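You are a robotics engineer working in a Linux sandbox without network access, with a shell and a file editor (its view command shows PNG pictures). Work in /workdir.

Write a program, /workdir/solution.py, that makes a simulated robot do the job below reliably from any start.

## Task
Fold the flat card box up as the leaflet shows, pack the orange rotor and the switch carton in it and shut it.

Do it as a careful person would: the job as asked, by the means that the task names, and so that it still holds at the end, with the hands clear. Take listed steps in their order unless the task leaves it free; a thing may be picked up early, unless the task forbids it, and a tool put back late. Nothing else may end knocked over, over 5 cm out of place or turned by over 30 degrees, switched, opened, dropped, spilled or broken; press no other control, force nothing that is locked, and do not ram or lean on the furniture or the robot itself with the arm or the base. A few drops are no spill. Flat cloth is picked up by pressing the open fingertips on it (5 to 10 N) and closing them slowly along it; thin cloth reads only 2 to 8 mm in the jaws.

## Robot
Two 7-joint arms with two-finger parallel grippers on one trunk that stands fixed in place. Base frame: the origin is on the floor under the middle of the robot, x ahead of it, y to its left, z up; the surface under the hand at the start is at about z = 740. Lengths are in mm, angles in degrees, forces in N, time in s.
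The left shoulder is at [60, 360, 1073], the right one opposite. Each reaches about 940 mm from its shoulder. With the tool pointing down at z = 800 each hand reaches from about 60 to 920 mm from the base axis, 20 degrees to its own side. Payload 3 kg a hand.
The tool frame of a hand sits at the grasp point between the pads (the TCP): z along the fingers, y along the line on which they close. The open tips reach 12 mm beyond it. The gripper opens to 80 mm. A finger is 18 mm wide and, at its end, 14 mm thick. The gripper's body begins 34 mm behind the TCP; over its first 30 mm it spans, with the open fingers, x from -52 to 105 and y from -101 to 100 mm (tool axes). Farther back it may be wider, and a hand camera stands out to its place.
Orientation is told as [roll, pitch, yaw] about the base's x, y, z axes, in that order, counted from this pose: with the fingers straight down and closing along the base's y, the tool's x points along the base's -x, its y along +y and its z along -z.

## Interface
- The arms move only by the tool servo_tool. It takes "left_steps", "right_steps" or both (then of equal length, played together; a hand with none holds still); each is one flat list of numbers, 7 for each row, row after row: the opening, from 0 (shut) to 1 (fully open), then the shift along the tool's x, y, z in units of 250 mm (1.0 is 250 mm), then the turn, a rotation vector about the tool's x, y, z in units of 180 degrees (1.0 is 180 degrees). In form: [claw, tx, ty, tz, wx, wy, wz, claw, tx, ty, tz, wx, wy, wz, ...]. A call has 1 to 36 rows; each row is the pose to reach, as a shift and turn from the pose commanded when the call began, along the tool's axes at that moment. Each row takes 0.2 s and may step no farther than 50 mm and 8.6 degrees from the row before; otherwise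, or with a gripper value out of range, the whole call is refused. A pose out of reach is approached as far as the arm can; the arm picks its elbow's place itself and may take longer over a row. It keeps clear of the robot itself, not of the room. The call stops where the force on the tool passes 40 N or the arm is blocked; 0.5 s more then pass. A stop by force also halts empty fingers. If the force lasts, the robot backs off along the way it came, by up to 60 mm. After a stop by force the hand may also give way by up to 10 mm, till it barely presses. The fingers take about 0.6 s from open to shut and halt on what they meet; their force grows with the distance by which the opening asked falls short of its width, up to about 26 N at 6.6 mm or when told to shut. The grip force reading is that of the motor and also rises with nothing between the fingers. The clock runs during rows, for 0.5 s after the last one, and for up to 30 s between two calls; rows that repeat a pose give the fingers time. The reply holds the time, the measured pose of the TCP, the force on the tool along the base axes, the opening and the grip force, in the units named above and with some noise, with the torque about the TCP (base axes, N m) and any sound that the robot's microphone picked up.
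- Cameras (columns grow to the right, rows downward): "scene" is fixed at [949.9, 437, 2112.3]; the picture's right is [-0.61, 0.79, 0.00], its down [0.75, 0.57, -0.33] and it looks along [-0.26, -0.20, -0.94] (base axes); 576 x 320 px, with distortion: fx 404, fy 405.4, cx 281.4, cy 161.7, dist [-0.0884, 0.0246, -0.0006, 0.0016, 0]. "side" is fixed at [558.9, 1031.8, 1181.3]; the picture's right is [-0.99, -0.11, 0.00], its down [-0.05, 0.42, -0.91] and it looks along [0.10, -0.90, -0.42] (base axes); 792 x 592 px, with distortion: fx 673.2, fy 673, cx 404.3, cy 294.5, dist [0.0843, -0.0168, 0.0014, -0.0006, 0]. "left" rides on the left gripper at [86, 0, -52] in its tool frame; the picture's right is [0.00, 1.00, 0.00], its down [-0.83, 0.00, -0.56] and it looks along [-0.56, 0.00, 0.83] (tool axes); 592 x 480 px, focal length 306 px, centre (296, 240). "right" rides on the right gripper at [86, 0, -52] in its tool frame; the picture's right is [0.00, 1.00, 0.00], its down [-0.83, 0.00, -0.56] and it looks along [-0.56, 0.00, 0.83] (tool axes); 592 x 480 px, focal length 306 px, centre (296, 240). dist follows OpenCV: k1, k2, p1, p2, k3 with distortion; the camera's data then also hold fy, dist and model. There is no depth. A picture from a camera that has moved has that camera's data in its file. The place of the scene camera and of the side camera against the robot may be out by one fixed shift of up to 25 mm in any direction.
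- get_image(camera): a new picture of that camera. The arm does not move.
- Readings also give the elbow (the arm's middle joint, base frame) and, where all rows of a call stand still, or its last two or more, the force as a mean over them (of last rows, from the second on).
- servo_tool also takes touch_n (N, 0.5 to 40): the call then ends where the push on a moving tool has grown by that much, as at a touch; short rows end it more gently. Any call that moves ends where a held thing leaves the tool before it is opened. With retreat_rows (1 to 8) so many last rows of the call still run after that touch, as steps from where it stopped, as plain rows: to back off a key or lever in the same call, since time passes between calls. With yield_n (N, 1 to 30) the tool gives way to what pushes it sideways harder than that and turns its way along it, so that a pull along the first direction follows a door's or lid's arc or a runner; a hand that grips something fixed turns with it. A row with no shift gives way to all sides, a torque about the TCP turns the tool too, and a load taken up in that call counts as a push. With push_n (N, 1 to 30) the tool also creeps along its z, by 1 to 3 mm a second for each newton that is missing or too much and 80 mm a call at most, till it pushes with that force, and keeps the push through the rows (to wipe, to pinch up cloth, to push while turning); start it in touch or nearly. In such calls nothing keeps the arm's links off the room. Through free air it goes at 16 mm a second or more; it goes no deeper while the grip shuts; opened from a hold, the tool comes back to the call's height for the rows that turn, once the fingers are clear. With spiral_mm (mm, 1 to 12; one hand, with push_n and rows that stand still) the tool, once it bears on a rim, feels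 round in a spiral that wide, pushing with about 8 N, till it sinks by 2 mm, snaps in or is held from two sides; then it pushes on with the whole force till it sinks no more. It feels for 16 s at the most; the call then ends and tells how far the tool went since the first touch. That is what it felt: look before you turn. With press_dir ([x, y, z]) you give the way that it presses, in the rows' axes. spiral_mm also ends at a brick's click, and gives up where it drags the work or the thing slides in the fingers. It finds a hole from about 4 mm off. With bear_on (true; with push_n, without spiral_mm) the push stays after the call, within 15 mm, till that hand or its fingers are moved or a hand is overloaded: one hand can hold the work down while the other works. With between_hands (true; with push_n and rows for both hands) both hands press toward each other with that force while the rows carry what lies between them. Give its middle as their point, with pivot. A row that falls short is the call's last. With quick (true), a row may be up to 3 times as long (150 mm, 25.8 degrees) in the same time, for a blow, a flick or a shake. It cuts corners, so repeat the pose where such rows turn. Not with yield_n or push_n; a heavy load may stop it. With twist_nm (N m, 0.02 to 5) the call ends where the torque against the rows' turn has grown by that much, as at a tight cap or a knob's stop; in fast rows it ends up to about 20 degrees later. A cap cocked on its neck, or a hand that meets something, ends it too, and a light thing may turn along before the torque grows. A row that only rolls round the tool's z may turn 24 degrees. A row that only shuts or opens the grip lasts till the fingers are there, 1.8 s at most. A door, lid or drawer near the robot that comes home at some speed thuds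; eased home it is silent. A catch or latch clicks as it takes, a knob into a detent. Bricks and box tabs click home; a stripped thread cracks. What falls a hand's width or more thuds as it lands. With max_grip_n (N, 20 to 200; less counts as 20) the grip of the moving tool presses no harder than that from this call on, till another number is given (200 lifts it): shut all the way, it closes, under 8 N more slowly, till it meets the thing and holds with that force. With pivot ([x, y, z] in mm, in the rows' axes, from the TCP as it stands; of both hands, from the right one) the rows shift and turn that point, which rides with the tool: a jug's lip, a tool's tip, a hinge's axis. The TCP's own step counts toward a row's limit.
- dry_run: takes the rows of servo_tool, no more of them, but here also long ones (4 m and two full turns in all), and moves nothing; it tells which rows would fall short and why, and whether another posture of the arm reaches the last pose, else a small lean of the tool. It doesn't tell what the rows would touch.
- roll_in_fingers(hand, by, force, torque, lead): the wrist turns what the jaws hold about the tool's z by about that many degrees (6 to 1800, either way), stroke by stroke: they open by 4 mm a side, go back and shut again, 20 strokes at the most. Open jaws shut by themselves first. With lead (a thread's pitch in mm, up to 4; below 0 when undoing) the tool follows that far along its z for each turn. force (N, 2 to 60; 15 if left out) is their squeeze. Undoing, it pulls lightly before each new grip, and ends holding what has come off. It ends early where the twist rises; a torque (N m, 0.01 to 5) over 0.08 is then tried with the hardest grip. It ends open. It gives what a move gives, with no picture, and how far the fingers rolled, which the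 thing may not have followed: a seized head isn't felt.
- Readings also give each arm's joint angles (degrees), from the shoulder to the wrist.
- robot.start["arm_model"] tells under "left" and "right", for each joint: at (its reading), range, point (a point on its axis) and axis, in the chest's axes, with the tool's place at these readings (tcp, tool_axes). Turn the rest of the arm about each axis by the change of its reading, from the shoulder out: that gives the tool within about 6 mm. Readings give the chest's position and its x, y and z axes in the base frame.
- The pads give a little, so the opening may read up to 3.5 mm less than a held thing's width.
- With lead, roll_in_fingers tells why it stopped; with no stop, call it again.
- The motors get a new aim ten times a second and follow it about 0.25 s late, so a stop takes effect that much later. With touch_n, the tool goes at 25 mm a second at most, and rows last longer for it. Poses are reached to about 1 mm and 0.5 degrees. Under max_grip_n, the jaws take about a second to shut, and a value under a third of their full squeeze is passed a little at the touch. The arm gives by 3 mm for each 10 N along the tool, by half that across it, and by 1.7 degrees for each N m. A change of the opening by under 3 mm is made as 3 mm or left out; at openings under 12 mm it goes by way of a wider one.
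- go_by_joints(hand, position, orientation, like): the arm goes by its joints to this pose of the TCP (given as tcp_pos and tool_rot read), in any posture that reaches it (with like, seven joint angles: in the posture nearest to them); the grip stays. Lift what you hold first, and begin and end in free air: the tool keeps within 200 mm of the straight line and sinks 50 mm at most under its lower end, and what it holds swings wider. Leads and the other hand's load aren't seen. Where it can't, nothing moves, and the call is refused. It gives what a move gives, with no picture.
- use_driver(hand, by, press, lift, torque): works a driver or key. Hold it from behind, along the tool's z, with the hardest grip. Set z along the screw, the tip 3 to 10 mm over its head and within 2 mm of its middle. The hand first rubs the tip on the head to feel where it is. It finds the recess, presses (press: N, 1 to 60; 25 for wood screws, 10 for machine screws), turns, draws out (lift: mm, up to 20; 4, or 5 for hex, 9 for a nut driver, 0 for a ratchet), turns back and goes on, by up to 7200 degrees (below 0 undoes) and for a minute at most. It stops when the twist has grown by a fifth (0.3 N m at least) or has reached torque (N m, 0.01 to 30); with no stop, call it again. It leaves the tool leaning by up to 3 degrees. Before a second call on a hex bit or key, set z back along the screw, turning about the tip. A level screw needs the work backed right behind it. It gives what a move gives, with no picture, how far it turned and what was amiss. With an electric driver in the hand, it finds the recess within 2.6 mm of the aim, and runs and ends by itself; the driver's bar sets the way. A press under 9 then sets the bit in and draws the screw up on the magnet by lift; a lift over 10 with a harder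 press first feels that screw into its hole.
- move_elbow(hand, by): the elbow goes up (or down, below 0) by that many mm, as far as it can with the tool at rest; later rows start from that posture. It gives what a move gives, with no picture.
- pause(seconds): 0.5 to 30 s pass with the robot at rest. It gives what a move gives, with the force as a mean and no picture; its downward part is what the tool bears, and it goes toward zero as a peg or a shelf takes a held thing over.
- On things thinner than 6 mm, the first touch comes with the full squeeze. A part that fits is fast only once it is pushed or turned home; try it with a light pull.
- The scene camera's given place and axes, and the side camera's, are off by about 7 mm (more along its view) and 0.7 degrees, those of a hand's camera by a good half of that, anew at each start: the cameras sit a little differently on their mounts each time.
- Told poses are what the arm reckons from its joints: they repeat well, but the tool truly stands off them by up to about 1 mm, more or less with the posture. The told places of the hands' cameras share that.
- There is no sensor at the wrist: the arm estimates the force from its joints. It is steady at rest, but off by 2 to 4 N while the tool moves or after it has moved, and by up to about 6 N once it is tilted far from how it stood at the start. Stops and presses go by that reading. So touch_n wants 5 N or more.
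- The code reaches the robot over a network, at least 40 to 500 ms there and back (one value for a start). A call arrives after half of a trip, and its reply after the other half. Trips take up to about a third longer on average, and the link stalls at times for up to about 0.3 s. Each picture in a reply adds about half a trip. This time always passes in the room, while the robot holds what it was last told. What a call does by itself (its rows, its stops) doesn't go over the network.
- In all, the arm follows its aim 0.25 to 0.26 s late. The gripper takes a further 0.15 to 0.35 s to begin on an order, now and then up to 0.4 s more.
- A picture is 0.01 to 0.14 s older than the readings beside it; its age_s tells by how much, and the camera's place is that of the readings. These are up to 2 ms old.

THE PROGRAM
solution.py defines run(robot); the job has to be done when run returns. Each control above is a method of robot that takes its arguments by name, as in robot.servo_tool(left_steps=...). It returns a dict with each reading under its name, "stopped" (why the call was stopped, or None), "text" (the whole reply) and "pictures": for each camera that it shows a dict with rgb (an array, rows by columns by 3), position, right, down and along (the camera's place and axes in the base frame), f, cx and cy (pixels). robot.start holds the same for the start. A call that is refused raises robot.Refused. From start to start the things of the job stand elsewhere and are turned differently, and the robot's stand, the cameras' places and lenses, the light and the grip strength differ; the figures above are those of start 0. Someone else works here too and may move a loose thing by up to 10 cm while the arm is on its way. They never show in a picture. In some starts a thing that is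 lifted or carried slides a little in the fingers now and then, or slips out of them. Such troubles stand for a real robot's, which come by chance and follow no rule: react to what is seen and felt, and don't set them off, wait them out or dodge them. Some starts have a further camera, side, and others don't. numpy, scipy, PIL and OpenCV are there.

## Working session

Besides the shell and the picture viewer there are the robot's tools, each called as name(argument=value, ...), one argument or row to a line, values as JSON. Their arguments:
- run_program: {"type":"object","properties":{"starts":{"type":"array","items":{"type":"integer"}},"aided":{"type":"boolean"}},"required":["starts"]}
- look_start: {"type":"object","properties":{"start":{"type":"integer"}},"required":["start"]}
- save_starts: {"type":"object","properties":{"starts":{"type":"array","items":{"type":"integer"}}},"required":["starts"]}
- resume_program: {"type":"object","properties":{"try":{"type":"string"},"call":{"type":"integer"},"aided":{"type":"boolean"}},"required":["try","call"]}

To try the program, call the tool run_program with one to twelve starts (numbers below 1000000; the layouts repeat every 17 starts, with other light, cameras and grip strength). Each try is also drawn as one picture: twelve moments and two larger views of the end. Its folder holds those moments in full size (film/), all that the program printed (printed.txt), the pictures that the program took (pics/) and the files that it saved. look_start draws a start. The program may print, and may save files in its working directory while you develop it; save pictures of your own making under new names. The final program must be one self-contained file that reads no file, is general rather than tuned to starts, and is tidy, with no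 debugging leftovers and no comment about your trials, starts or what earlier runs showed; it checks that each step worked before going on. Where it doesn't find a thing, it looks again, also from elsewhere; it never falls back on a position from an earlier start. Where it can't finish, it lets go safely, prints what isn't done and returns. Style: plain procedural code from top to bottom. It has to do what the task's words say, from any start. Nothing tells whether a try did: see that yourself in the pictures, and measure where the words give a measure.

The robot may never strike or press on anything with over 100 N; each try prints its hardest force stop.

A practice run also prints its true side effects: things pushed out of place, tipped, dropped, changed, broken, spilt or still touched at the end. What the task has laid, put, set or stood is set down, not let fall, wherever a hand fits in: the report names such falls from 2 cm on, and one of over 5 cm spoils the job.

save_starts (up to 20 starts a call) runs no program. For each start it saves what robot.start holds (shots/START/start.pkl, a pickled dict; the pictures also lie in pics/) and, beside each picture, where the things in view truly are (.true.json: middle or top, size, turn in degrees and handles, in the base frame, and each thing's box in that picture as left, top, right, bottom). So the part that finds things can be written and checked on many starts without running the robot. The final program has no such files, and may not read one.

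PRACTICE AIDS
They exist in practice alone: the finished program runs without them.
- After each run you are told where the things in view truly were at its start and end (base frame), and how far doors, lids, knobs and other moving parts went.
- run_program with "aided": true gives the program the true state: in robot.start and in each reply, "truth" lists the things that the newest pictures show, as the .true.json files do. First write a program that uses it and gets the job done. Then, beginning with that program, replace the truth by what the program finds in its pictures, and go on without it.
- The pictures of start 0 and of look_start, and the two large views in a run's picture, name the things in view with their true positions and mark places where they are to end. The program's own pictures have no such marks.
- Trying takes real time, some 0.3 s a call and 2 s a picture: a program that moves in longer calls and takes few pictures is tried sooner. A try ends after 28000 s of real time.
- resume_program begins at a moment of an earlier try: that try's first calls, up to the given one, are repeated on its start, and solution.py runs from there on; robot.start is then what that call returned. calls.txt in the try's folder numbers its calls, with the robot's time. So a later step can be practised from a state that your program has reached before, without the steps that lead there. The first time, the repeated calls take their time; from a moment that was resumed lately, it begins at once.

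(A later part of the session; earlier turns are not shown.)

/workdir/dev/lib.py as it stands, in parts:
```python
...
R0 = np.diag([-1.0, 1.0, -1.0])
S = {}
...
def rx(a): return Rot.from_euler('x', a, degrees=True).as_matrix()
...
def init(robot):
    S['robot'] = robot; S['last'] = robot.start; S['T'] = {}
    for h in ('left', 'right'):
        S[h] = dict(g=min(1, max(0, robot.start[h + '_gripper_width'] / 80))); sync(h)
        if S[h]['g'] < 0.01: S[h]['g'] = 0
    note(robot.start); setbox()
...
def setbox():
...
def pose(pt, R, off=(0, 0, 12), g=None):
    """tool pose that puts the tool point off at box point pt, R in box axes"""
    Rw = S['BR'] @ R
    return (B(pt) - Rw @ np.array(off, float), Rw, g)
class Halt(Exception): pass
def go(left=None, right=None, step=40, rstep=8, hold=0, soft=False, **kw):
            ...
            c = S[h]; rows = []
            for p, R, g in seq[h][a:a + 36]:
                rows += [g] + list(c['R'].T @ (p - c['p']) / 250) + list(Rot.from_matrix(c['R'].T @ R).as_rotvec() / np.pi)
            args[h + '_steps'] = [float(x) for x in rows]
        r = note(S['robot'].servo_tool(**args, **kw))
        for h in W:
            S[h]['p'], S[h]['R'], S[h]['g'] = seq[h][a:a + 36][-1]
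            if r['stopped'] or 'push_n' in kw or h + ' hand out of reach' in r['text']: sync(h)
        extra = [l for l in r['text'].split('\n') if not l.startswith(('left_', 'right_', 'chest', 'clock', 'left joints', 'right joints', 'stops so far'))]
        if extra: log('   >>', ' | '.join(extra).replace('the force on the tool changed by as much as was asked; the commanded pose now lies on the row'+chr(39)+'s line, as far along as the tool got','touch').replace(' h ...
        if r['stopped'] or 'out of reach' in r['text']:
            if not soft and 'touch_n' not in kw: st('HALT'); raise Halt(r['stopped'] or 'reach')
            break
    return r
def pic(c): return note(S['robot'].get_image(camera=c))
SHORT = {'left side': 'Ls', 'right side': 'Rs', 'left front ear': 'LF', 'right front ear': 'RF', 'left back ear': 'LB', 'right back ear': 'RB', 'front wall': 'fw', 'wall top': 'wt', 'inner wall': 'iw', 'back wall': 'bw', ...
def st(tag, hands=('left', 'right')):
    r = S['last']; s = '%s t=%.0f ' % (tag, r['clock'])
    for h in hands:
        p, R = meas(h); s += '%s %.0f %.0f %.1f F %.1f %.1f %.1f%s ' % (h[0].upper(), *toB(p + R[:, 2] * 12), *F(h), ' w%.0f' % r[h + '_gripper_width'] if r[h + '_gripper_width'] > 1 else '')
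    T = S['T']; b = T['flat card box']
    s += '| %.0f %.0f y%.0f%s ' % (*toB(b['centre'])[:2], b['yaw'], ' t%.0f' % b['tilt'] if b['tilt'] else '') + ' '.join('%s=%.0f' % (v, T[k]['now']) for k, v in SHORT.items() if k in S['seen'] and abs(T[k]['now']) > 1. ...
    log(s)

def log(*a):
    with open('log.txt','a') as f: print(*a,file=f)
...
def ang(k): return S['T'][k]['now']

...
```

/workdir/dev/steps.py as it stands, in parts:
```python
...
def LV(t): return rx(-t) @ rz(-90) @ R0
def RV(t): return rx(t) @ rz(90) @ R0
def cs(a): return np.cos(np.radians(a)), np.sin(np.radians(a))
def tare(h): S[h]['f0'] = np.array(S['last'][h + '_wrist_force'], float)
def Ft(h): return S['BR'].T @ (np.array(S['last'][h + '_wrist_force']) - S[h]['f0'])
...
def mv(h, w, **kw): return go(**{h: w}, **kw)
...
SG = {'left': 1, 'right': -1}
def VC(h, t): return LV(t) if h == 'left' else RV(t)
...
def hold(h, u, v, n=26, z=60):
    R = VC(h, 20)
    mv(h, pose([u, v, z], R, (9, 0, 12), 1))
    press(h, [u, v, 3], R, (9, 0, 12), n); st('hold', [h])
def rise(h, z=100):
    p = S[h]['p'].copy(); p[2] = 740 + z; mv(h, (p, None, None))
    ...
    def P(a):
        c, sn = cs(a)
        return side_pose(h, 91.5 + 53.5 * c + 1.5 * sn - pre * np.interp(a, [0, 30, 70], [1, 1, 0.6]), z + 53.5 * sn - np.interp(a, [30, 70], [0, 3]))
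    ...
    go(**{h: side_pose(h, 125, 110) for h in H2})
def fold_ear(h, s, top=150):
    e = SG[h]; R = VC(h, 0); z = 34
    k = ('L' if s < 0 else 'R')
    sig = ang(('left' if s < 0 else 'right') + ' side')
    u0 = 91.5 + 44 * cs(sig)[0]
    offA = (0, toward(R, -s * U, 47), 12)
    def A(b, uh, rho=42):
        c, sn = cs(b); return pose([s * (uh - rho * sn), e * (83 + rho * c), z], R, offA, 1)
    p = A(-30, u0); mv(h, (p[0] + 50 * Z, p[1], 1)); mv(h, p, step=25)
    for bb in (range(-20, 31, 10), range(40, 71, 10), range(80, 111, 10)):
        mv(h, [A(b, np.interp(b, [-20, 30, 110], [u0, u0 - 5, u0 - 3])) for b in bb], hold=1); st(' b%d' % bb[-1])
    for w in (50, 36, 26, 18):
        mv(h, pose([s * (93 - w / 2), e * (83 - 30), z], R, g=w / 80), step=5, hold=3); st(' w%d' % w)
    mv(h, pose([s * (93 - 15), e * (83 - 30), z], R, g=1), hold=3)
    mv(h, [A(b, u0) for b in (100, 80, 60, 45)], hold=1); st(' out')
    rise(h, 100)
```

```bash
cd /workdir; grep -n " 10[6-9]\.\| 11[0-9]\." runs/018_start1/calls.txt; python3 - <<'E'
s=open('dev/steps.py').read()
s=s[:s.index('def fold_ear(')]
s+='''def fold_ear(h, s):
    e = SG[h]; R = VC(h, 0); z = 21; w = 56
    def at_(du, dv, w, z=z):
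        """middle of the jaws du inside the side's plane, dv beyond the ear's crease"""
        return pose([s * (91.5 - du), e * (83 + dv), z], R, g=w / 80)
    mv(h, at_(4, 46, w, 90)); mv(h, at_(4, 46, w), step=25)
    def Bp(b, rho=46):
        c, sn = cs(b); return at_(rho * sn + w / 2 + 7, rho * c, w)
    for bb in (range(-20, 41, 10), range(50, 101, 10)):
        mv(h, [Bp(b) for b in bb], hold=1); st(' b%d' % bb[-1], [h])
    mv(h, [at_(42 + w / 2 + 7, 66, w), at_(42 - w / 2 - 7, 66, w)], step=20); st(' swap', [h])
    mv(h, [at_(42 - w / 2 - 7, 40, w), at_(40 - w / 2, 10, w), at_(38 - w / 2, -10, w), at_(32 - w / 2, -22, w)], step=8, hold=1); st(' in', [h])
    mv(h, at_(12, -28, 40), hold=2)
    mv(h, at_(10, -30, 23), hold=4); st(' pinch', [h])
    mv(h, at_(10, -28, 46), hold=3)
    mv(h, [at_(10, -10, 46), at_(10, 40, 46)], step=10); st(' out', [h])
    rise(h, 90)
'''
open('dev/steps.py','w').write(s)
E
dev/mk <<'E'
def run(robot):
    init(robot)
    try:
        go(left=pose([0, 165, 110], LV(20), g=1), right=pose([0, -130, 110], RV(0), g=1))
        hold('left', 0, 165); setbox()
        fold_ear('right', -1); setbox(); fold_ear('right', 1); rise('left', 110)
        go(right=pose([0, -165, 110], RV(20), g=1), left=pose([0, 130, 110], LV(0), g=1))
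        hold('right', 0, -165); setbox()
        fold_ear('left', -1); setbox(); fold_ear('left', 1); rise('right', 110)
        pic('side'); st('end')
    except Halt as e: log('halt', e)
E
```

```text
53:53 106.1 s servo_tool
54:54 107.5 s servo_tool
55:55 110.3 s servo_tool
56:56 111.9 s servo_tool
57:57 113.9 s servo_tool
58:58 115.9 s servo_tool
59:59 117.5 s servo_tool
60:60 118.8 s servo_tool
```

resume_program(
  try="018_start1",
  call=54,
  aided=true,
)

```text
start 1: the program ran to its end; ended at 232 s after 59 calls; force stops 0; side effects: none; picture: runs/019_start1/film.png
truly, at the start (base frame, mm): flat card box middle [599.0, 76.0, 741.0], turned 0.0 degrees; orange rotor middle [602.0, -228.0, 749.0], turned -91.0 degrees; flat card box inside top [599.0, 77.0, 743.0], turned 0.0 degrees; switch carton middle [424.0, -190.0, 749.0], turned -151.0 degrees; flat card box left side middle [481.0, 76.0, 741.0], turned to 0.0 degrees (shut 90.0, open 0.0); flat card box inner wall middle [598.0, -97.0, 741.0], turned to -0.0 degrees (shut 90.0, open 0.0); flat card box left back ear middle [482.0, 189.0, 741.0], turned to 0.0 degrees (shut 90.0, open 0.0); flat card box back wall middle [600.0, 189.0, 741.0], turned to -0.0 degrees (shut 90.0, open 0.0); flat card box wall top middle [599.0, -68.0, 741.0], turned to -0.0 degrees (shut 90.0, open 0.0); flat card box left front ear middle [481.0, -36.0, 741.0], turned to -0.0 degrees (shut 90.0, open 0.0); flat card box front wall middle [599.0, -38.0, 741.0], turned to -0.0 degrees (shut 90.0, open 0.0); flat card box left lid wing middle [493.0, 301.0, 741.0], turned to 0.0 degrees (shut 90.0, open 0.0); flat card box right side middle [717.0, 75.0, 741.0], turned to 0.0 degrees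 (shut 90.0, open 0.0); flat card box lid middle [600.0, 297.0, 741.0], turned to 0.0 degrees (shut 90.0, open 0.0); flat card box right back ear middle [718.0, 188.0, 741.0], turned to 0.0 degrees (shut 90.0, open 0.0); flat card box right front ear middle [717.0, -38.0, 741.0], turned to -0.0 degrees (shut 90.0, open 0.0)
truly, at the end (base frame, mm): flat card box middle [533.0, 77.0, 742.0], turned 2.0 degrees; orange rotor middle [602.0, -228.0, 749.0], turned -91.0 degrees; flat card box inside top [533.0, 78.0, 743.0], turned 2.0 degrees; switch carton middle [424.0, -190.0, 749.0], turned -151.0 degrees; flat card box right back ear middle [600.0, 165.0, 774.0], turned to 84.2 degrees (shut 90.0, open 0.0); flat card box inner wall middle [539.0, -96.0, 741.0], turned to 0.2 degrees (shut 90.0, open 0.0); flat card box wall top middle [538.0, -67.0, 742.0], turned to -0.3 degrees (shut 90.0, open 0.0); flat card box front wall middle [537.0, -37.0, 742.0], turned to 0.0 degrees (shut 90.0, open 0.0); flat card box back wall middle [530.0, 190.0, 742.0], turned to -0.0 degrees (shut 90.0, open 0.0); flat card box left front ear middle [467.0, -11.0, 774.0], turned to 85.2 degrees (shut 90.0, open 0.0); flat card box right front ear middle [606.0, -7.0, 774.0], turned to 84.3 degrees (shut 90.0, open 0.0); flat card box right lid wing middle [634.0, 305.0, 742.0], turned to 0.1 degrees (shut 90.0, open 0.0); flat card box right side middle [631.0, 80.0, 767.0], turned to 76.1 degrees (shut 90.0, open 0.0); flat card box lid middle [526.0, 298.0, 741.0], turned to 0.0 degrees (shut 90.0, open 0.0); flat card box left back ear middle [462.0, 161.0, 774.0], turned to 84.0 degrees (shut 90.0, open 0.0); flat card box left side middle [436.0, 73.0, 767.0], turned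 to 76.9 degrees (shut 90.0, open 0.0)
truly, parts that move: flat card box left side turns from 90 (shut) to 0 (open) degrees: 0 at the start, 0 to 137.3 on the way, 76.9 at the end; flat card box inner wall turns from 90 (shut) to 0 (open) degrees: -0 at the start, -0 to 0.3 on the way, 0.2 at the end; flat card box left back ear turns from 90 (shut) to 0 (open) degrees: 0 at the start, -4 to 153.3 on the way, 84 at the end; flat card box back wall turns from 90 (shut) to 0 (open) degrees: -0 at the start, -0.1 to -0 on the way, -0 at the end; flat card box wall top turns from 90 (shut) to 0 (open) degrees: -0 at the start, -0.3 to -0 on the way, -0.3 at the end; flat card box left front ear turns from 90 (shut) to 0 (open) degrees: -0 at the start, -3.9 to 154.1 on the way, 85.2 at the end; flat card box front wall turns from 90 (shut) to 0 (open) degrees: -0 at the start, -0 to -0 on the way, 0 at the end; flat card box left lid wing turns from 90 (shut) to 0 (open) degrees: 0 at the start, 0 to 0.1 on the way, 0.1 at the end
```

```bash
/workdir/dev/L
```

```text
/workdir/runs/019_start1
hold t=118 L -1 156 6.1 F -3.6 1.7 23.5 w80 | -0 -0 y2 
 b40 t=124 R -28 -117 21.8 F 1.4 -0.8 0.4 w56 | 0 0 y2 Ls=90 LF=56
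 b100 t=126 R -12 -74 21.4 F 1.8 -1.9 1.5 w56 | 0 0 y2 Ls=88 LF=124
 swap t=128 R -85 -149 22.0 F 2.0 0.1 -1.3 w56 | 0 0 y2 Ls=79 LF=64
 in t=132 R -89 -60 21.5 F 0.4 0.3 -0.6 w56 | 0 0 y2 Ls=75 LF=134
 pinch t=136 R -82 -52 21.9 F -0.1 -0.3 0.9 w23 | 1 -0 y2 Ls=88 LF=154
 out t=141 R -82 -122 21.7 F 1.0 0.7 -0.5 w46 | 1 -0 y2 Ls=77 LF=85
 b40 t=149 R 27 -117 21.3 F 1.4 -0.2 0.0 w56 | -0 -0 y2 Rs=90 LF=85 RF=57
 b100 t=151 R 11 -74 21.3 F 1.6 -2.5 0.3 w56 | -0 -0 y2 Rs=85 LF=85 RF=124
 swap t=154 R 84 -147 20.8 F 2.1 -0.5 -0.1 w56 | -0 -0 y2 Rs=78 LF=85 RF=64
 in t=158 R 87 -59 20.9 F 0.3 -1.1 -0.9 w56 | -0 -0 y2 Rs=74 LF=85 RF=133
 pinch t=161 R 82 -51 21.2 F 2.9 -0.5 -0.4 w21 | -0 -0 y2 Rs=91 LF=85 RF=156
 out t=165 R 81 -122 20.9 F 0.0 0.0 -1.1 w46 | -0 -0 y2 Rs=76 LF=85 RF=84
hold t=179 R -1 -156 6.0 F -3.3 -1.7 23.3 w80 | -0 1 y2 Ls=77 Rs=76 LF=85 RF=84
 b40 t=186 L -26 117 21.5 F -1.2 0.7 1.4 w56 | 0 0 y2 Ls=90 Rs=76 LF=85 RF=84 LB=58
 b100 t=189 L -11 74 21.6 F -0.8 4.0 2.0 w56 | 0 0 y2 Ls=86 Rs=76 LF=85 RF=84 LB=123
 swap t=192 L -84 148 20.7 F 0.9 2.5 -1.0 w56 | 0 0 y2 Ls=79 Rs=76 LF=85 RF=84 LB=66
 in t=196 L -87 60 20.5 F 1.2 2.6 1.9 w56 | 0 0 y2 Ls=76 Rs=76 LF=85 RF=84 LB=134
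 pinch t=199 L -82 52 20.9 F 0.2 2.8 1.0 w23 | 0 0 y2 Ls=89 Rs=76 LF=85 RF=84 LB=153
 out t=203 L -81 122 20.6 F 0.6 1.5 0.2 w46 | 0 0 y2 Ls=78 Rs=76 LF=85 RF=84 LB=84
 b40 t=211 L 26 118 20.5 F 1.3 1.7 2.2 w56 | 0 0 y2 Ls=78 Rs=90 LF=85 RF=84 LB=84 RB=57
 b100 t=213 L 11 74 20.7 F -0.7 3.5 0.8 w56 | 0 0 y2 Ls=77 Rs=86 LF=85 RF=84 LB=84 RB=123
 swap t=216 L 85 148 20.8 F 0.6 1.4 0.3 w56 | 0 0 y2 Ls=77 Rs=78 LF=85 RF=84 LB=84 RB=63
 in t=219 L 87 60 20.8 F -1.5 2.5 0.4 w56 | 0 0 y2 Ls=77 Rs=75 LF=85 RF=84 LB=84 RB=132
 pinch t=224 L 82 52 20.8 F 1.5 1.7 0.4 w23 | 0 0 y2 Ls=77 Rs=90 LF=85 RF=84 LB=84 RB=153
 out t=228 L 82 122 20.7 F -0.1 1.5 0.8 w46 | 0 0 y2 Ls=77 Rs=76 LF=85 RF=84 LB=84 RB=84
end t=231 L 82 122 77.2 F 1.8 2.6 0.6 w46 R -1 -157 99.0 F 1.0 -0.2 -0.5 w80 | -1 0 y2 Ls=77 Rs=76 LF=85 RF=84 LB=84 RB=84
```

```bash
cd /workdir; tail -2 runs/019_start1/calls.txt; cat >> dev/steps.py <<'E'

def creep(h, P, n, d0, want, zmin=-1.5, step=3):
    """P(d, z): pose with the finger d outside the edge; n: outward direction"""
    mv(h, P(d0, 6), step=20, hold=2); tare(h)
    d, z = d0, 1
    mv(h, P(d, z), step=3, hold=1)
    for i in range(12):
        f = Ft(h)
        if f @ n > want and d < -2: break
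        z = max(zmin, z + np.clip((f[2] - 2.5) / 4, -0.7, 2)); d -= step
        mv(h, P(d, z), step=1.5, hold=1)
    st('eng d%.0f z%.1f' % (d, z)); return d, z
def front():
    h = 'right'
    def A(v, z, t=0, w=0): return pose([0, v, z], rx(t) @ R0, (0, w / 2 + (14 if w else 12), 12), w / 80)
    def Bf(v, z, t, w): return pose([0, v, z], rx(t) @ R0, (0, -w / 2, 12), w / 80)
    go(left=pose([0, 120, 110], LV(20), (9, 0, 12), g=1), right=A(-202, 100))
    hold('left', 0, 120); setbox()
    d, z = creep(h, lambda d, z: A(-198 - d, z, -2), -V, 4, 6, step=2)
    def chain(t1, t2, t3, r):
        a = np.cumsum([t1, t2, t3]); c, s = cs(a)
        return -86.5 - c @ [53.1, 6.9, r] - 1.5 * s[2], 1.5 + s @ [53.1, 6.9, r] - 1.5 * c[2]
    def lift(t):
        v, zz = chain(t, .45 * t, .45 * t, 51.5 - np.interp(t, [32, 46], [0, 11]))
        return A(v - d * np.interp(t, [0, 10, 30], [1, .8, .3]), zz + z, -2)
    for tt in ([1, 2, 4, 6, 8, 10], [13, 16, 20, 24], [28, 32, 36, 40, 43, 46]):
        mv(h, [lift(t) for t in tt], hold=1); st('t%d' % tt[-1])
    for t1, t2, t3, t, w in ((60, 23, 21, 8, 0), (75, 24, 22, 15, 0), (90, 25, 22, 15, 0), (93, 35, 30, 15, 0)):
        v, zz = chain(t1, t2, t3, 41); mv(h, A(v, zz, t, w), step=8, hold=1); st('r%d %d' % (t1, t2 + t3))
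    pic('side')
    for w in (8, 16, 24, 32, 38): mv(h, A(v, zz, 15, w), hold=1)
    st('opened')
    for v, zz, t, w in ((-88, 52, 15, 38), (-88, 45, 15, 38), (-88, 38, 10, 38), (-88, 30, 5, 38), (-88, 24, 0, 38), (-88, 21, 0, 30), (-88, 20, 0, 22), (-88, 20, 0, 14), (-88, 20, 0, 0)):
        if w == 0: mv(h, pose([0, -83, 20], R0, g=0), hold=5)
        else: mv(h, Bf(v, zz, t, w), step=4, hold=2)
        st('B z%d w%d' % (zz, w))
    pic('side')
    mv(h, pose([0, -83, 20], R0, g=.4), hold=5); st('open'); rise(h, 110); st('up')
E
dev/mk <<'E'
def run(robot):
    init(robot)
    try:
        front()
        pic('side'); st('end')
    except Halt as e: log('halt', e)
E
```

```text
112 230.7 s servo_tool
113 231.2 s get_image
```

resume_program(
  try="019_start1",
  call=113,
  aided=true,
)

```text
start 1: the program ran to its end; ended at 302 s after 38 calls; force stops 0; side effects: spares back is still touched; picture: runs/020_start1/film.png
truly, at the start (base frame, mm): flat card box middle [599.0, 76.0, 741.0], turned 0.0 degrees; orange rotor middle [602.0, -228.0, 749.0], turned -91.0 degrees; flat card box inside top [599.0, 77.0, 743.0], turned 0.0 degrees; switch carton middle [424.0, -190.0, 749.0], turned -151.0 degrees; flat card box left side middle [481.0, 76.0, 741.0], turned to 0.0 degrees (shut 90.0, open 0.0); flat card box inner wall middle [598.0, -97.0, 741.0], turned to -0.0 degrees (shut 90.0, open 0.0); flat card box left back ear middle [482.0, 189.0, 741.0], turned to 0.0 degrees (shut 90.0, open 0.0); flat card box back wall middle [600.0, 189.0, 741.0], turned to -0.0 degrees (shut 90.0, open 0.0); flat card box wall top middle [599.0, -68.0, 741.0], turned to -0.0 degrees (shut 90.0, open 0.0); flat card box left front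 ear middle [481.0, -36.0, 741.0], turned to -0.0 degrees (shut 90.0, open 0.0); flat card box front wall middle [599.0, -38.0, 741.0], turned to -0.0 degrees (shut 90.0, open 0.0); flat card box left lid wing middle [493.0, 301.0, 741.0], turned to 0.0 degrees (shut 90.0, open 0.0); flat card box right side middle [717.0, 75.0, 741.0], turned to 0.0 degrees (shut 90.0, open 0.0); flat card box lid middle [600.0, 297.0, 741.0], turned to 0.0 degrees (shut 90.0, open 0.0); flat card box right back ear middle [718.0, 188.0, 741.0], turned to 0.0 degrees (shut 90.0, open 0.0); flat card box right front ear middle [717.0, -38.0, 741.0], turned to -0.0 degrees (shut 90.0, open 0.0)
truly, at the end (base frame, mm): flat card box middle [534.0, 77.0, 741.0], turned 2.0 degrees; orange rotor middle [602.0, -228.0, 749.0], turned -91.0 degrees; flat card box inside top [534.0, 79.0, 743.0], turned 2.0 degrees; switch carton middle [424.0, -190.0, 749.0], turned -151.0 degrees; flat card box back wall middle [530.0, 190.0, 741.0], turned to -0.0 degrees (shut 90.0, open 0.0); flat card box left back ear middle [462.0, 161.0, 774.0], turned to 84.0 degrees (shut 90.0, open 0.0); flat card box right back ear middle [600.0, 165.0, 774.0], turned to 84.2 degrees (shut 90.0, open 0.0); flat card box left front ear middle [468.0, -11.0, 774.0], turned to 85.2 degrees (shut 90.0, open 0.0); flat card box right front ear middle [606.0, -7.0, 774.0], turned to 84.3 degrees (shut 90.0, open 0.0); flat card box lid middle [527.0, 298.0, 742.0], turned to 0.1 degrees (shut 90.0, open 0.0); flat card box front wall middle [537.0, -36.0, 746.0], turned to 9.5 degrees (shut 90.0, open 0.0); flat card box wall top middle [538.0, -65.0, 752.0], turned to 13.3 degrees (shut 90.0, open 0.0); flat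 card box inner wall middle [539.0, -92.0, 763.0], turned to -0.9 degrees (shut 90.0, open 0.0); flat card box left side middle [436.0, 74.0, 767.0], turned to 76.9 degrees (shut 90.0, open 0.0); flat card box right side middle [632.0, 80.0, 767.0], turned to 76.1 degrees (shut 90.0, open 0.0); flat card box left lid wing middle [419.0, 298.0, 742.0], turned to 0.1 degrees (shut 90.0, open 0.0)
truly, parts that move: flat card box left side turns from 90 (shut) to 0 (open) degrees: 0 at the start, 0 to 90.1 on the way, 76.9 at the end; flat card box inner wall turns from 90 (shut) to 0 (open) degrees: -0 at the start, -1 to 11.6 on the way, -0.9 at the end; flat card box left back ear turns from 90 (shut) to 0 (open) degrees: 0 at the start, -1.1 to 153.3 on the way, 84 at the end; flat card box back wall turns from 90 (shut) to 0 (open) degrees: -0 at the start, -0.1 to 0.3 on the way, -0 at the end; flat card box wall top turns from 90 (shut) to 0 (open) degrees: -0 at the start, -0.3 to 13.3 on the way, 13.3 at the end; flat card box left front ear turns from 90 (shut) to 0 (open) degrees: -0 at the start, -1.1 to 154.1 on the way, 85.2 at the end; flat card box front wall turns from 90 (shut) to 0 (open) degrees: -0 at the start, -0 to 22 on the way, 9.5 at the end; flat card box left lid wing turns from 90 (shut) to 0 (open) degrees: 0 at the start, 0 to 0.1 on the way, 0.1 at the end
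```

```bash
/workdir/dev/L
```

```text
/workdir/runs/020_start1
hold t=244 L -1 112 6.0 F -3.0 2.6 24.1 w80 | -0 0 y2 Ls=77 Rs=76 RF=84 LB=84 RB=84
eng d-4 z-0.3 t=254 L -1 112 6.1 F -2.7 3.3 23.6 w80 R -0 -210 0.7 F -0.8 -11.3 4.4 | 1 0 y2 Ls=77 Rs=76 LF=85 RF=84 LB=84 RB=84
t10 t=257 L -0 112 6.0 F -2.8 3.6 23.7 w80 R -0 -206 28.2 F 1.5 -5.8 0.4 | 1 0 y2 Ls=77 Rs=76 LF=85 RF=84 LB=84 RB=84 fw=8 wt=7 iw=6
t24 t=259 L -0 112 6.0 F -2.8 3.6 23.8 w80 R -0 -189 63.3 F 2.8 -3.9 1.5 | 1 0 y2 Ls=77 Rs=76 LF=85 RF=84 LB=84 RB=84 fw=22 wt=13 iw=12
t46 t=261 L -0 112 6.0 F -2.7 3.3 23.8 w80 R -1 -140 86.6 F 1.1 1.2 -0.7 | 1 0 y2 Ls=77 Rs=76 LF=85 RF=84 LB=84 RB=84 fw=10 wt=13
r60 44 t=263 L -0 112 6.0 F -2.8 3.6 23.9 w80 R -0 -117 92.8 F 1.4 -0.9 -0.4 | 1 0 y2 Ls=77 Rs=76 LF=85 RF=84 LB=84 RB=84 fw=10 wt=13
r75 46 t=265 L -0 112 6.0 F -2.4 3.2 23.2 w80 R -1 -91 92.7 F 1.9 -0.6 0.7 | 1 0 y2 Ls=77 Rs=76 LF=85 RF=84 LB=84 RB=84 fw=10 wt=13
r90 47 t=267 L -0 112 6.0 F -2.6 3.4 23.9 w80 R -1 -66 87.2 F 1.0 -0.3 0.8 | 1 0 y2 Ls=77 Rs=76 LF=85 RF=84 LB=84 RB=84 fw=10 wt=13
r93 65 t=268 L -0 112 6.0 F -2.6 3.3 23.7 w80 R -1 -53 73.8 F 0.9 -0.1 0.0 | 1 0 y2 Ls=77 Rs=76 LF=85 RF=84 LB=84 RB=84 fw=10 wt=13
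opened t=278 L -0 112 6.0 F -2.7 3.4 23.9 w80 R -0 -74 68.6 F 1.8 -0.7 0.3 w38 | 1 0 y2 Ls=77 Rs=76 LF=85 RF=84 LB=84 RB=84 fw=10 wt=13
B z52 w38 t=280 L -0 112 6.0 F -2.6 3.2 23.7 w80 R -0 -70 57.3 F 1.6 -1.7 0.8 w38 | 1 0 y2 Ls=77 Rs=76 LF=85 RF=84 LB=84 RB=84 fw=10 wt=13
B z45 w38 t=282 L -0 112 6.0 F -2.6 3.3 23.7 w80 R -0 -70 50.5 F 1.5 -2.2 0.1 w38 | 1 0 y2 Ls=77 Rs=76 LF=85 RF=84 LB=84 RB=84 fw=10 wt=13
B z38 w38 t=285 L -0 112 6.1 F -2.6 3.2 23.5 w80 R -0 -68 40.7 F 0.8 0.2 0.4 w38 | 1 0 y2 Ls=77 Rs=76 LF=85 RF=84 LB=84 RB=84 fw=10 wt=13
B z30 w38 t=287 L -0 112 6.0 F -2.6 3.3 23.8 w80 R -0 -68 31.2 F 1.7 -0.4 -0.6 w38 | 1 0 y2 Ls=77 Rs=76 LF=85 RF=84 LB=84 RB=84 fw=10 wt=13
B z24 w38 t=289 L -0 112 6.0 F -2.6 3.3 23.8 w80 R -1 -68 23.6 F 0.6 -0.1 0.9 w38 | 1 0 y2 Ls=77 Rs=76 LF=85 RF=84 LB=84 RB=84 fw=10 wt=13
B z21 w30 t=291 L -0 112 6.0 F -2.5 3.3 23.6 w80 R -0 -72 20.8 F 1.3 -0.1 0.5 w30 | 1 0 y2 Ls=77 Rs=76 LF=85 RF=84 LB=84 RB=84 fw=10 wt=13
B z20 w22 t=292 L -0 112 6.0 F -2.6 3.4 23.7 w80 R -0 -76 19.3 F 1.1 -0.1 -0.2 w22 | 1 0 y2 Ls=77 Rs=76 LF=85 RF=84 LB=84 RB=84 fw=10 wt=13
B z20 w14 t=294 L -0 112 6.0 F -2.4 3.1 23.7 w80 R -1 -79 19.6 F 0.6 0.5 -0.3 w14 | 1 0 y2 Ls=77 Rs=76 LF=85 RF=84 LB=84 RB=84 fw=10 wt=13
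B z20 w0 t=296 L -0 112 6.0 F -2.5 3.2 23.8 w80 R -0 -82 19.7 F 0.9 0.1 0.1 | 1 0 y2 Ls=77 Rs=76 LF=85 RF=84 LB=84 RB=84 fw=10 wt=13
open t=299 L -0 112 6.0 F -2.5 3.1 23.7 w80 R -1 -82 20.0 F 0.4 0.3 0.2 w32 | 1 0 y2 Ls=77 Rs=76 LF=85 RF=84 LB=84 RB=84 fw=10 wt=13
up t=301 L -0 112 6.1 F -2.4 3.9 23.4 w80 R -1 -83 97.6 F 0.1 0.3 -0.5 w32 | 1 0 y2 Ls=77 Rs=76 LF=85 RF=84 LB=84 RB=84 fw=10 wt=13
end t=301 L -0 112 6.1 F -2.4 3.9 23.4 w80 R -1 -83 97.6 F 0.1 0.3 -0.5 w32 | 1 0 y2 Ls=77 Rs=76 LF=85 RF=84 LB=84 RB=84 fw=10 wt=13
```

```bash
cd /workdir; grep -n " 25[0-9]\." runs/020_start1/calls.txt; python3 - <<'E'
s=open('dev/lib.py').read()
s=s.replace("' '.join('%s=%.0f' % (v, T[k]['now']) for k, v in SHORT.items() if k in S['seen'] and abs(T[k]['now']) > 1.4)","' '.join('%s=%.0f' % (v, T[k]['now']) for k, v in SHORT.items() if k in S['seen'] and abs(T[k]['now'] - S.setdefault('shown', {}).get(k, 0)) > 0.9 and not S['shown'].update({k: T[k]['now']}))")
s=s.replace("""'stops so far'))]""","""'stops so far'))]""")
open('dev/lib.py','w').write(s)
s=open('dev/steps.py').read()
s=s[:s.index('def front(')]
s+='''def A(v, z, t=0, w=0): return pose([0, v, z], rx(t) @ R0, (0, w / 2 + (14 if w else 12), 12), w / 80)
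def Bf(v, z, t, w): return pose([0, v, z], rx(t) @ R0, (0, -w / 2, 12), w / 80)
def chain(t1, t2, t3, r):
    a = np.cumsum([t1, t2, t3]); c, s = cs(a)
    return -86.5 - c @ [53.1, 6.9, r] - 1.5 * s[2], 1.5 + s @ [53.1, 6.9, r] - 1.5 * c[2]
def front0():
    h = 'right'
    go(left=pose([0, 120, 110], LV(20), (9, 0, 12), g=1), right=A(-202, 100))
    hold('left', 0, 120); setbox()
    return creep(h, lambda d, z: A(-198 - d, z, -2), -V, 4, 6, step=2)
def front1(d, z):
    h = 'right'; R = ['right']
    def lift(t, pre, dz, lean):
        v, zz = chain(t, .5 * t, .5 * t, 51.5)
        return A(v + pre, zz + dz, lean)
    mv(h, [lift(t, -d, z, -2) for t in (1, 2, 4, 6, 8, 10, 12, 14, 16)], hold=1); st('t16', R)
    mv(h, [lift(t, -d * t / 16, z, -2) for t in (13, 10, 7, 5)] + [A(-206, 12, -2)], hold=1); st('back', R)
    mv(h, [A(-206, 3, 0), A(-193, 3, 0)], step=5, hold=1); st('re', R)
    for tt in ([7, 10, 13, 16, 20, 24], [28, 32, 36, 40, 43, 46]):
        mv(h, [lift(t, 5, -11, min(8, t / 3)) for t in tt], hold=1); st('t%d' % tt[-1], R)
    for t1, t2, t3, t, w in ((60, 23, 21, 8, 0), (75, 24, 22, 15, 0), (90, 25, 22, 15, 0), (93, 35, 30, 15, 0)):
        v, zz = chain(t1, t2, t3, 41); mv(h, A(v, zz, t, w), step=8, hold=1); st('r%d %d' % (t1, t2 + t3), R)
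    pic('side')
    for w in (8, 16, 24, 32, 38): mv(h, A(v, zz, 15, w), hold=1)
    st('opened', R)
    for v, zz, t, w in ((-88, 52, 15, 38), (-88, 45, 15, 38), (-88, 38, 10, 38), (-88, 30, 5, 38), (-88, 24, 0, 38), (-88, 21, 0, 30), (-88, 20, 0, 22), (-88, 20, 0, 14), (-88, 20, 0, 0)):
        if w == 0: mv(h, pose([0, -83, 20], R0, g=0), hold=5)
        else: mv(h, Bf(v, zz, t, w), step=4, hold=2)
        st('B z%d w%d' % (zz, w), R)
    pic('side')
    mv(h, pose([0, -83, 20], R0, g=.4), hold=5); st('open', R); rise(h, 110); st('up', R)
'''
open('dev/steps.py','w').write(s)
E
dev/mk <<'E'
def run(robot):
    init(robot)
    try:
        front1(*front0())
        pic('side'); st('end')
    except Halt as e: log('halt', e)
E
```

```text
123:123 251.1 s servo_tool
124:124 252.7 s servo_tool
125:125 254.2 s servo_tool
126:126 256.6 s servo_tool
127:127 258.6 s servo_tool
```

resume_program(
  try="019_start1",
  call=113,
  aided=true,
)

```text
start 1: the program ran to its end; ended at 306 s after 40 calls; force stops 0; side effects: spares back is still touched; picture: runs/021_start1/film.png
truly, at the start (base frame, mm): flat card box middle [599.0, 76.0, 741.0], turned 0.0 degrees; orange rotor middle [602.0, -228.0, 749.0], turned -91.0 degrees; flat card box inside top [599.0, 77.0, 743.0], turned 0.0 degrees; switch carton middle [424.0, -190.0, 749.0], turned -151.0 degrees; flat card box left side middle [481.0, 76.0, 741.0], turned to 0.0 degrees (shut 90.0, open 0.0); flat card box inner wall middle [598.0, -97.0, 741.0], turned to -0.0 degrees (shut 90.0, open 0.0); flat card box left back ear middle [482.0, 189.0, 741.0], turned to 0.0 degrees (shut 90.0, open 0.0); flat card box back wall middle [600.0, 189.0, 741.0], turned to -0.0 degrees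 (shut 90.0, open 0.0); flat card box wall top middle [599.0, -68.0, 741.0], turned to -0.0 degrees (shut 90.0, open 0.0); flat card box left front ear middle [481.0, -36.0, 741.0], turned to -0.0 degrees (shut 90.0, open 0.0); flat card box front wall middle [599.0, -38.0, 741.0], turned to -0.0 degrees (shut 90.0, open 0.0); flat card box left lid wing middle [493.0, 301.0, 741.0], turned to 0.0 degrees (shut 90.0, open 0.0); flat card box right side middle [717.0, 75.0, 741.0], turned to 0.0 degrees (shut 90.0, open 0.0); flat card box lid middle [600.0, 297.0, 741.0], turned to 0.0 degrees (shut 90.0, open 0.0); flat card box right back ear middle [718.0, 188.0, 741.0], turned to 0.0 degrees (shut 90.0, open 0.0); flat card box right front ear middle [717.0, -38.0, 741.0], turned to -0.0 degrees (shut 90.0, open 0.0)
truly, at the end (base frame, mm): flat card box middle [534.0, 78.0, 742.0], turned 2.0 degrees; orange rotor middle [602.0, -228.0, 749.0], turned -91.0 degrees; flat card box inside top [534.0, 79.0, 743.0], turned 2.0 degrees; switch carton middle [424.0, -190.0, 749.0], turned -151.0 degrees; flat card box back wall middle [530.0, 191.0, 741.0], turned to 0.2 degrees (shut 90.0, open 0.0); flat card box left back ear middle [462.0, 162.0, 774.0], turned to 83.9 degrees (shut 90.0, open 0.0); flat card box right back ear middle [601.0, 166.0, 774.0], turned to 84.1 degrees (shut 90.0, open 0.0); flat card box left front ear middle [468.0, -10.0, 775.0], turned to 85.2 degrees (shut 90.0, open 0.0); flat card box right front ear middle [607.0, -6.0, 775.0], turned to 84.3 degrees (shut 90.0, open 0.0); flat card box lid middle [527.0, 299.0, 742.0], turned to 0.1 degrees (shut 90.0, open 0.0); flat card box front wall middle [538.0, -36.0, 742.0], turned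 to -0.8 degrees (shut 90.0, open 0.0); flat card box wall top middle [539.0, -65.0, 742.0], turned to 11.1 degrees (shut 90.0, open 0.0); flat card box inner wall middle [540.0, -94.0, 748.0], turned to 2.1 degrees (shut 90.0, open 0.0); flat card box left side middle [437.0, 74.0, 768.0], turned to 76.9 degrees (shut 90.0, open 0.0); flat card box right side middle [632.0, 81.0, 768.0], turned to 76.1 degrees (shut 90.0, open 0.0); flat card box left lid wing middle [419.0, 298.0, 742.0], turned to 0.1 degrees (shut 90.0, open 0.0)
truly, parts that move: flat card box left side turns from 90 (shut) to 0 (open) degrees: 0 at the start, 0 to 76.9 on the way, 76.9 at the end; flat card box inner wall turns from 90 (shut) to 0 (open) degrees: -0 at the start, -0 to 16.9 on the way, 2.1 at the end; flat card box left back ear turns from 90 (shut) to 0 (open) degrees: 0 at the start, 0 to 84 on the way, 83.9 at the end; flat card box back wall turns from 90 (shut) to 0 (open) degrees: -0 at the start, -0 to 0.2 on the way, 0.2 at the end; flat card box wall top turns from 90 (shut) to 0 (open) degrees: -0 at the start, -0.3 to 30.9 on the way, 11.1 at the end; flat card box left front ear turns from 90 (shut) to 0 (open) degrees: -0 at the start, -0 to 85.2 on the way, 85.2 at the end; flat card box front wall turns from 90 (shut) to 0 (open) degrees: -0 at the start, -0.9 to 13.1 on the way, -0.8 at the end; flat card box left lid wing turns from 90 (shut) to 0 (open) degrees: 0 at the start, 0 to 0.1 on the way, 0.1 at the end
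```

```bash
/workdir/dev/L
```

```text
/workdir/runs/021_start1
hold t=244 L -1 112 6.0 F -3.0 2.6 24.1 w80 | -0 0 y2 Ls=77 Rs=76 RF=84 LB=84 RB=84
eng d-4 z-0.3 t=254 L -1 112 6.1 F -2.7 3.3 23.6 w80 R -0 -210 0.7 F -0.8 -11.3 4.4 | 1 0 y2 LF=85
t16 t=257 R -0 -199 45.4 F 1.2 -6.7 1.3 | 1 0 y2 fw=13 wt=12 iw=11
back t=259 R -0 -217 13.0 F 0.6 1.5 1.4 | 1 0 y2 fw=0 wt=1 iw=1
re t=262 R 0 -209 3.1 F 0.1 -8.3 0.9 | 1 0 y2 
t24 t=264 R 1 -185 53.0 F 1.1 -5.1 2.4 | 1 1 y2 fw=8 wt=31 iw=17
t46 t=266 R -0 -132 85.1 F 0.9 -0.4 0.9 | 1 1 y2 fw=-1 wt=11 iw=2
r60 44 t=268 R -0 -117 93.4 F 0.3 0.4 -0.1 | 1 1 y2 
r75 46 t=270 R -0 -91 92.7 F 2.1 -1.4 -0.4 | 1 1 y2 
r90 47 t=272 R -1 -66 86.9 F 1.7 -0.3 0.3 | 1 1 y2 
r93 65 t=274 R -1 -53 74.1 F 1.4 -0.8 0.7 | 1 1 y2 
opened t=283 R -0 -74 68.6 F 1.2 -0.4 0.1 w38 | 1 1 y2 
B z52 w38 t=285 R -1 -69 57.3 F 1.5 -0.7 0.6 w38 | 1 1 y2 
B z45 w38 t=287 R -1 -69 50.9 F 1.6 -1.6 -0.2 w38 | 1 1 y2 
B z38 w38 t=289 R -0 -69 41.4 F 0.5 -1.2 0.3 w38 | 1 1 y2 
B z30 w38 t=291 R -0 -68 31.1 F 1.3 -0.5 0.3 w38 | 1 1 y2 
B z24 w38 t=293 R -0 -68 23.6 F 0.1 0.3 -0.4 w38 | 1 1 y2 
B z21 w30 t=295 R -1 -72 20.7 F 1.2 0.6 0.4 w30 | 1 1 y2 
B z20 w22 t=297 R -1 -76 19.8 F 0.8 0.7 -0.2 w22 | 1 1 y2 
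B z20 w14 t=298 R -0 -80 20.0 F 0.5 0.8 -0.4 w14 | 1 1 y2 
B z20 w0 t=300 R -0 -82 19.8 F 0.9 0.9 0.2 | 1 1 y2 
open t=304 R -0 -82 19.3 F 1.2 0.7 0.3 w32 | 1 1 y2 
up t=305 R -1 -82 96.8 F 2.1 -0.1 0.1 w32 | 1 1 y2 
end t=305 L -0 112 6.1 F -2.5 5.7 23.5 w80 R -1 -82 96.8 F 2.1 -0.1 0.1 w32 | 1 1 y2 
```

```bash
cd /workdir; python3 - <<'E'
s=open('dev/steps.py').read()
a=s.index("    mv(h, [lift(t, -d, z, -2) for t in (1, 2"); b=s.index("    for t1, t2, t3, t, w in ((60")
s=s[:a]+'''    mv(h, [lift(t, -d, z, -2) for t in (1, 2, 4, 6, 8, 10, 12, 14, 16)], hold=1); st('t16', R)
    for tt in ([19, 22], [25, 28], [31, 34]):
        mv(h, [lift(t, -d, z, 0) for t in tt], hold=1); st('t%d' % tt[-1], R)
    mv(h, [lift(t, -d * (t - 10) / 24, z, 0) for t in (30, 26, 22, 18, 14, 10)] + [A(-208, 22, 0)], hold=1); st('back', R)
    mv(h, [A(-208, 4, 0), A(-198, 4, 0), A(-192, 8, 0)], step=5, hold=1); st('re', R)
    for tt in ([10, 13, 16, 20, 24], [28, 32, 36], [40, 43, 46]):
        mv(h, [lift(t, 3, -12, min(8, t / 3)) for t in tt], hold=1); st('t%d' % tt[-1], R)
    if ang('front wall') < 25: raise Halt('lost')
'''+s[b:]
open('dev/steps.py','w').write(s)
E
dev/mk <<'E'
def run(robot):
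    init(robot)
    try:
        front1(*front0())
        pic('side'); st('end')
    except Halt as e: log('halt', e)
E
```

```text
(no output)
```

resume_program(
  try="019_start1",
  call=113,
  aided=true,
)

```text
start 1: the program ran to its end; ended at 297 s after 35 calls; force stops 1, the hardest at 44 N; side effects: spares inner is still touched; spares back is still touched; picture: runs/022_start1/film.png
truly, at the start (base frame, mm): flat card box middle [599.0, 76.0, 741.0], turned 0.0 degrees; orange rotor middle [602.0, -228.0, 749.0], turned -91.0 degrees; flat card box inside top [599.0, 77.0, 743.0], turned 0.0 degrees; switch carton middle [424.0, -190.0, 749.0], turned -151.0 degrees; flat card box left side middle [481.0, 76.0, 741.0], turned to 0.0 degrees (shut 90.0, open 0.0); flat card box inner wall middle [598.0, -97.0, 741.0], turned to -0.0 degrees (shut 90.0, open 0.0); flat card box left back ear middle [482.0, 189.0, 741.0], turned to 0.0 degrees (shut 90.0, open 0.0); flat card box back wall middle [600.0, 189.0, 741.0], turned to -0.0 degrees (shut 90.0, open 0.0); flat card box wall top middle [599.0, -68.0, 741.0], turned to -0.0 degrees (shut 90.0, open 0.0); flat card box left front ear middle [481.0, -36.0, 741.0], turned to -0.0 degrees (shut 90.0, open 0.0); flat card box front wall middle [599.0, -38.0, 741.0], turned to -0.0 degrees (shut 90.0, open 0.0); flat card box left lid wing middle [493.0, 301.0, 741.0], turned to 0.0 degrees (shut 90.0, open 0.0); flat card box right side middle [717.0, 75.0, 741.0], turned to 0.0 degrees (shut 90.0, open 0.0); flat card box lid middle [600.0, 297.0, 741.0], turned to 0.0 degrees (shut 90.0, open 0.0); flat card box right back ear middle [718.0, 188.0, 741.0], turned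 to 0.0 degrees (shut 90.0, open 0.0); flat card box right front ear middle [717.0, -38.0, 741.0], turned to -0.0 degrees (shut 90.0, open 0.0)
truly, at the end (base frame, mm): flat card box middle [536.0, 79.0, 741.0], turned 2.0 degrees; orange rotor middle [602.0, -228.0, 749.0], turned -91.0 degrees; flat card box inside top [536.0, 81.0, 743.0], turned 2.0 degrees; switch carton middle [424.0, -190.0, 749.0], turned -151.0 degrees; flat card box wall top middle [538.0, 8.0, 795.0], turned to 53.8 degrees (shut 90.0, open 0.0); flat card box back wall middle [532.0, 193.0, 741.0], turned to 0.0 degrees (shut 90.0, open 0.0); flat card box inner wall middle [537.0, 36.0, 802.0], turned to 10.0 degrees (shut 90.0, open 0.0); flat card box front wall middle [539.0, -1.0, 768.0], turned to 102.9 degrees (shut 90.0, open 0.0); flat card box left back ear middle [460.0, 163.0, 776.0], turned to 83.8 degrees (shut 90.0, open 0.0); flat card box right back ear middle [606.0, 168.0, 776.0], turned to 84.0 degrees (shut 90.0, open 0.0); flat card box left front ear middle [454.0, 17.0, 773.0], turned to 142.4 degrees (shut 90.0, open 0.0); flat card box right front ear middle [621.0, 22.0, 773.0], turned to 142.3 degrees (shut 90.0, open 0.0); flat card box lid middle [529.0, 300.0, 741.0], turned to 0.0 degrees (shut 90.0, open 0.0); flat card box left side middle [435.0, 76.0, 767.0], turned to 70.0 degrees (shut 90.0, open 0.0); flat card box right side middle [636.0, 83.0, 767.0], turned to 70.0 degrees (shut 90.0, open 0.0); flat card box left lid wing middle [421.0, 300.0, 742.0], turned to 0.1 degrees (shut 90.0, open 0.0)
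truly, parts that move: flat card box left side turns from 90 (shut) to 0 (open) degrees: 0 at the start, 0 to 76.9 on the way, 70 at the end; flat card box inner wall turns from 90 (shut) to 0 (open) degrees: -0 at the start, -0 to 14.1 on the way, 10 at the end; flat card box left back ear turns from 90 (shut) to 0 (open) degrees: 0 at the start, 0 to 84 on the way, 83.8 at the end; flat card box back wall turns from 90 (shut) to 0 (open) degrees: -0 at the start, -0 to 1.4 on the way, 0 at the end; flat card box wall top turns from 90 (shut) to 0 (open) degrees: -0 at the start, -0.3 to 53.8 on the way, 53.8 at the end; flat card box left front ear turns from 90 (shut) to 0 (open) degrees: -0 at the start, -0 to 146.4 on the way, 142.4 at the end; flat card box front wall turns from 90 (shut) to 0 (open) degrees: -0 at the start, -0 to 104.5 on the way, 102.9 at the end; flat card box left lid wing turns from 90 (shut) to 0 (open) degrees: 0 at the start, 0 to 0.1 on the way, 0.1 at the end
```

```bash
/workdir/dev/L
```

```text
/workdir/runs/022_start1
hold t=244 L -1 112 6.1 F -3.2 2.4 23.8 w80 | -0 0 y2 Ls=77 Rs=76 RF=84 LB=84 RB=84
eng d-4 z-0.2 t=254 L -1 112 6.1 F -3.1 2.7 23.8 w80 R -0 -210 0.8 F 1.9 -8.5 1.5 | 1 0 y2 LF=85
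t16 t=257 R -0 -199 45.1 F 1.9 -7.0 1.1 | 1 0 y2 fw=13 wt=12 iw=11
t22 t=259 R -0 -189 59.9 F 0.1 -4.9 3.6 | 1 0 y2 fw=20 wt=15 iw=13
t28 t=260 R -0 -178 73.5 F 0.9 -4.8 1.9 | 1 0 y2 fw=27 wt=18
t34 t=262 R -0 -165 84.2 F 0.9 -5.1 2.0 | 1 0 y2 fw=34 wt=22
back t=265 R -1 -219 22.5 F 1.3 0.8 0.3 | 1 0 y2 fw=12 wt=7 iw=1
re t=267 R 0 -208 9.4 F -1.3 -12.2 4.4 | 1 0 y2 fw=7 wt=17 iw=9
t24 t=270 R -0 -186 51.6 F 1.7 -3.5 -0.9 | 1 0 y2 t1 fw=26 wt=13 iw=5 bw=1
t36 t=272 R -0 -160 74.4 F 3.5 -3.5 1.1 | 1 0 y2 t1 fw=41 wt=18 iw=9
t46 t=273 R -0 -134 85.1 F 2.1 -3.1 1.8 | 1 0 y2 fw=58 bw=-0
r60 44 t=275 R -1 -117 93.4 F 0.4 -2.2 -0.2 | 1 0 y2 t1 fw=70 wt=15 iw=7
r75 46 t=277 R -1 -91 92.7 F 3.7 -2.2 0.4 | 1 0 y2 t1 LF=89 RF=89 fw=86
r90 47 t=279 R -1 -67 87.4 F 0.0 -3.1 1.5 | 1 0 y2 t1 Ls=76 Rs=75 LF=120 RF=118 fw=96 wt=23 iw=12 bw=1
r93 65 t=281 R -1 -55 74.8 F 0.1 -3.5 1.6 | 1 0 y2 Ls=70 Rs=73 LF=137 RF=145 fw=102 wt=35 bw=0
opened t=290 R -1 -74 69.2 F 2.3 -1.6 3.5 w38 | 1 0 y2 Ls=67 Rs=66 RF=136 fw=103 wt=33 iw=10
B z52 w38 t=292 R -1 -68 60.1 F 2.4 -0.6 6.7 w39 | 1 0 y2 wt=45 iw=12
B z45 w38 t=294 R -1 -67 57.3 F -0.7 1.7 13.6 w39 | 1 0 y2 Ls=68 Rs=68 LF=142 RF=142 wt=49
B z38 w38 t=296 R -0 -66 56.7 F -7.2 -3.7 30.7 w39 | 1 0 y2 Ls=70 Rs=70 LF=146 RF=146 fw=104 wt=51
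 >> stopped in row 3 (right hand): the force on the tool passed its limit at 44 N 
HALT t=297 L 1 112 6.4 F -0.5 4.0 3.9 w80 R 1 -65 58.6 F 3.2 -1.2 6.5 w39 | 3 2 y2 LF=142 RF=142 fw=103 wt=54 iw=10
halt stopped in row 3 (right hand): the force on the tool passed its limit at 44 N (the readings are from after the stop); the commanded pose is now the measured one
```

```bash
cd /workdir; grep -n " 27[0-9]\." runs/022_start1/calls.txt; cat >> dev/steps.py <<'E'
def front2(fw=80):
    h = 'right'; R = ['right']
    c, s = cs(fw); o = np.array([-86.5 - 53.1 * c, 1.5 + 53.1 * s])
    def C(psi): return o + 43 * np.array(cs(psi)) + 1.5 * np.array(cs(psi + 90))
    mv(h, [A(-105, 95, 8), A(*C(78), 12)], step=8, hold=1); st('r78', R)
    for psi, t in ((60, 17), (45, 22), (35, 26), (25, 28)):
        mv(h, A(*C(psi), t), step=6, hold=1); st('psi%d' % psi, R)
    mv(h, [A(*C(25), 28, w) for w in (6, 13, 20, 27, 34) for k in range(3)], hold=1); st('opened', R)
    for v, zz, t, w in ((-93, 50, 28, 30), (-88, 49, 26, 30), (-88, 46, 20, 30), (-88, 42, 12, 30), (-88, 36, 6, 26), (-88, 29, 0, 22), (-88, 24, 0, 16), (-88, 20, 0, 0)):
        if w == 0: mv(h, pose([0, -83, 22], R0, g=0), hold=5)
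        else: mv(h, Bf(v, zz, t, w), step=3, hold=2)
        st('B z%d w%d' % (zz, w), R)
    pic('side')
    mv(h, pose([0, -83, 22], R0, g=.4), hold=5); st('open', R); rise(h, 110); st('up', R)
E
dev/mk <<'E'
def run(robot):
    init(robot)
    try:
        front2()
        pic('side'); st('end')
    except Halt as e: log('halt', e)
E
```

```text
133:133 271.5 s servo_tool
134:134 273.2 s servo_tool
135:135 275.0 s servo_tool
136:136 277.0 s servo_tool
137:137 279.0 s servo_tool
```

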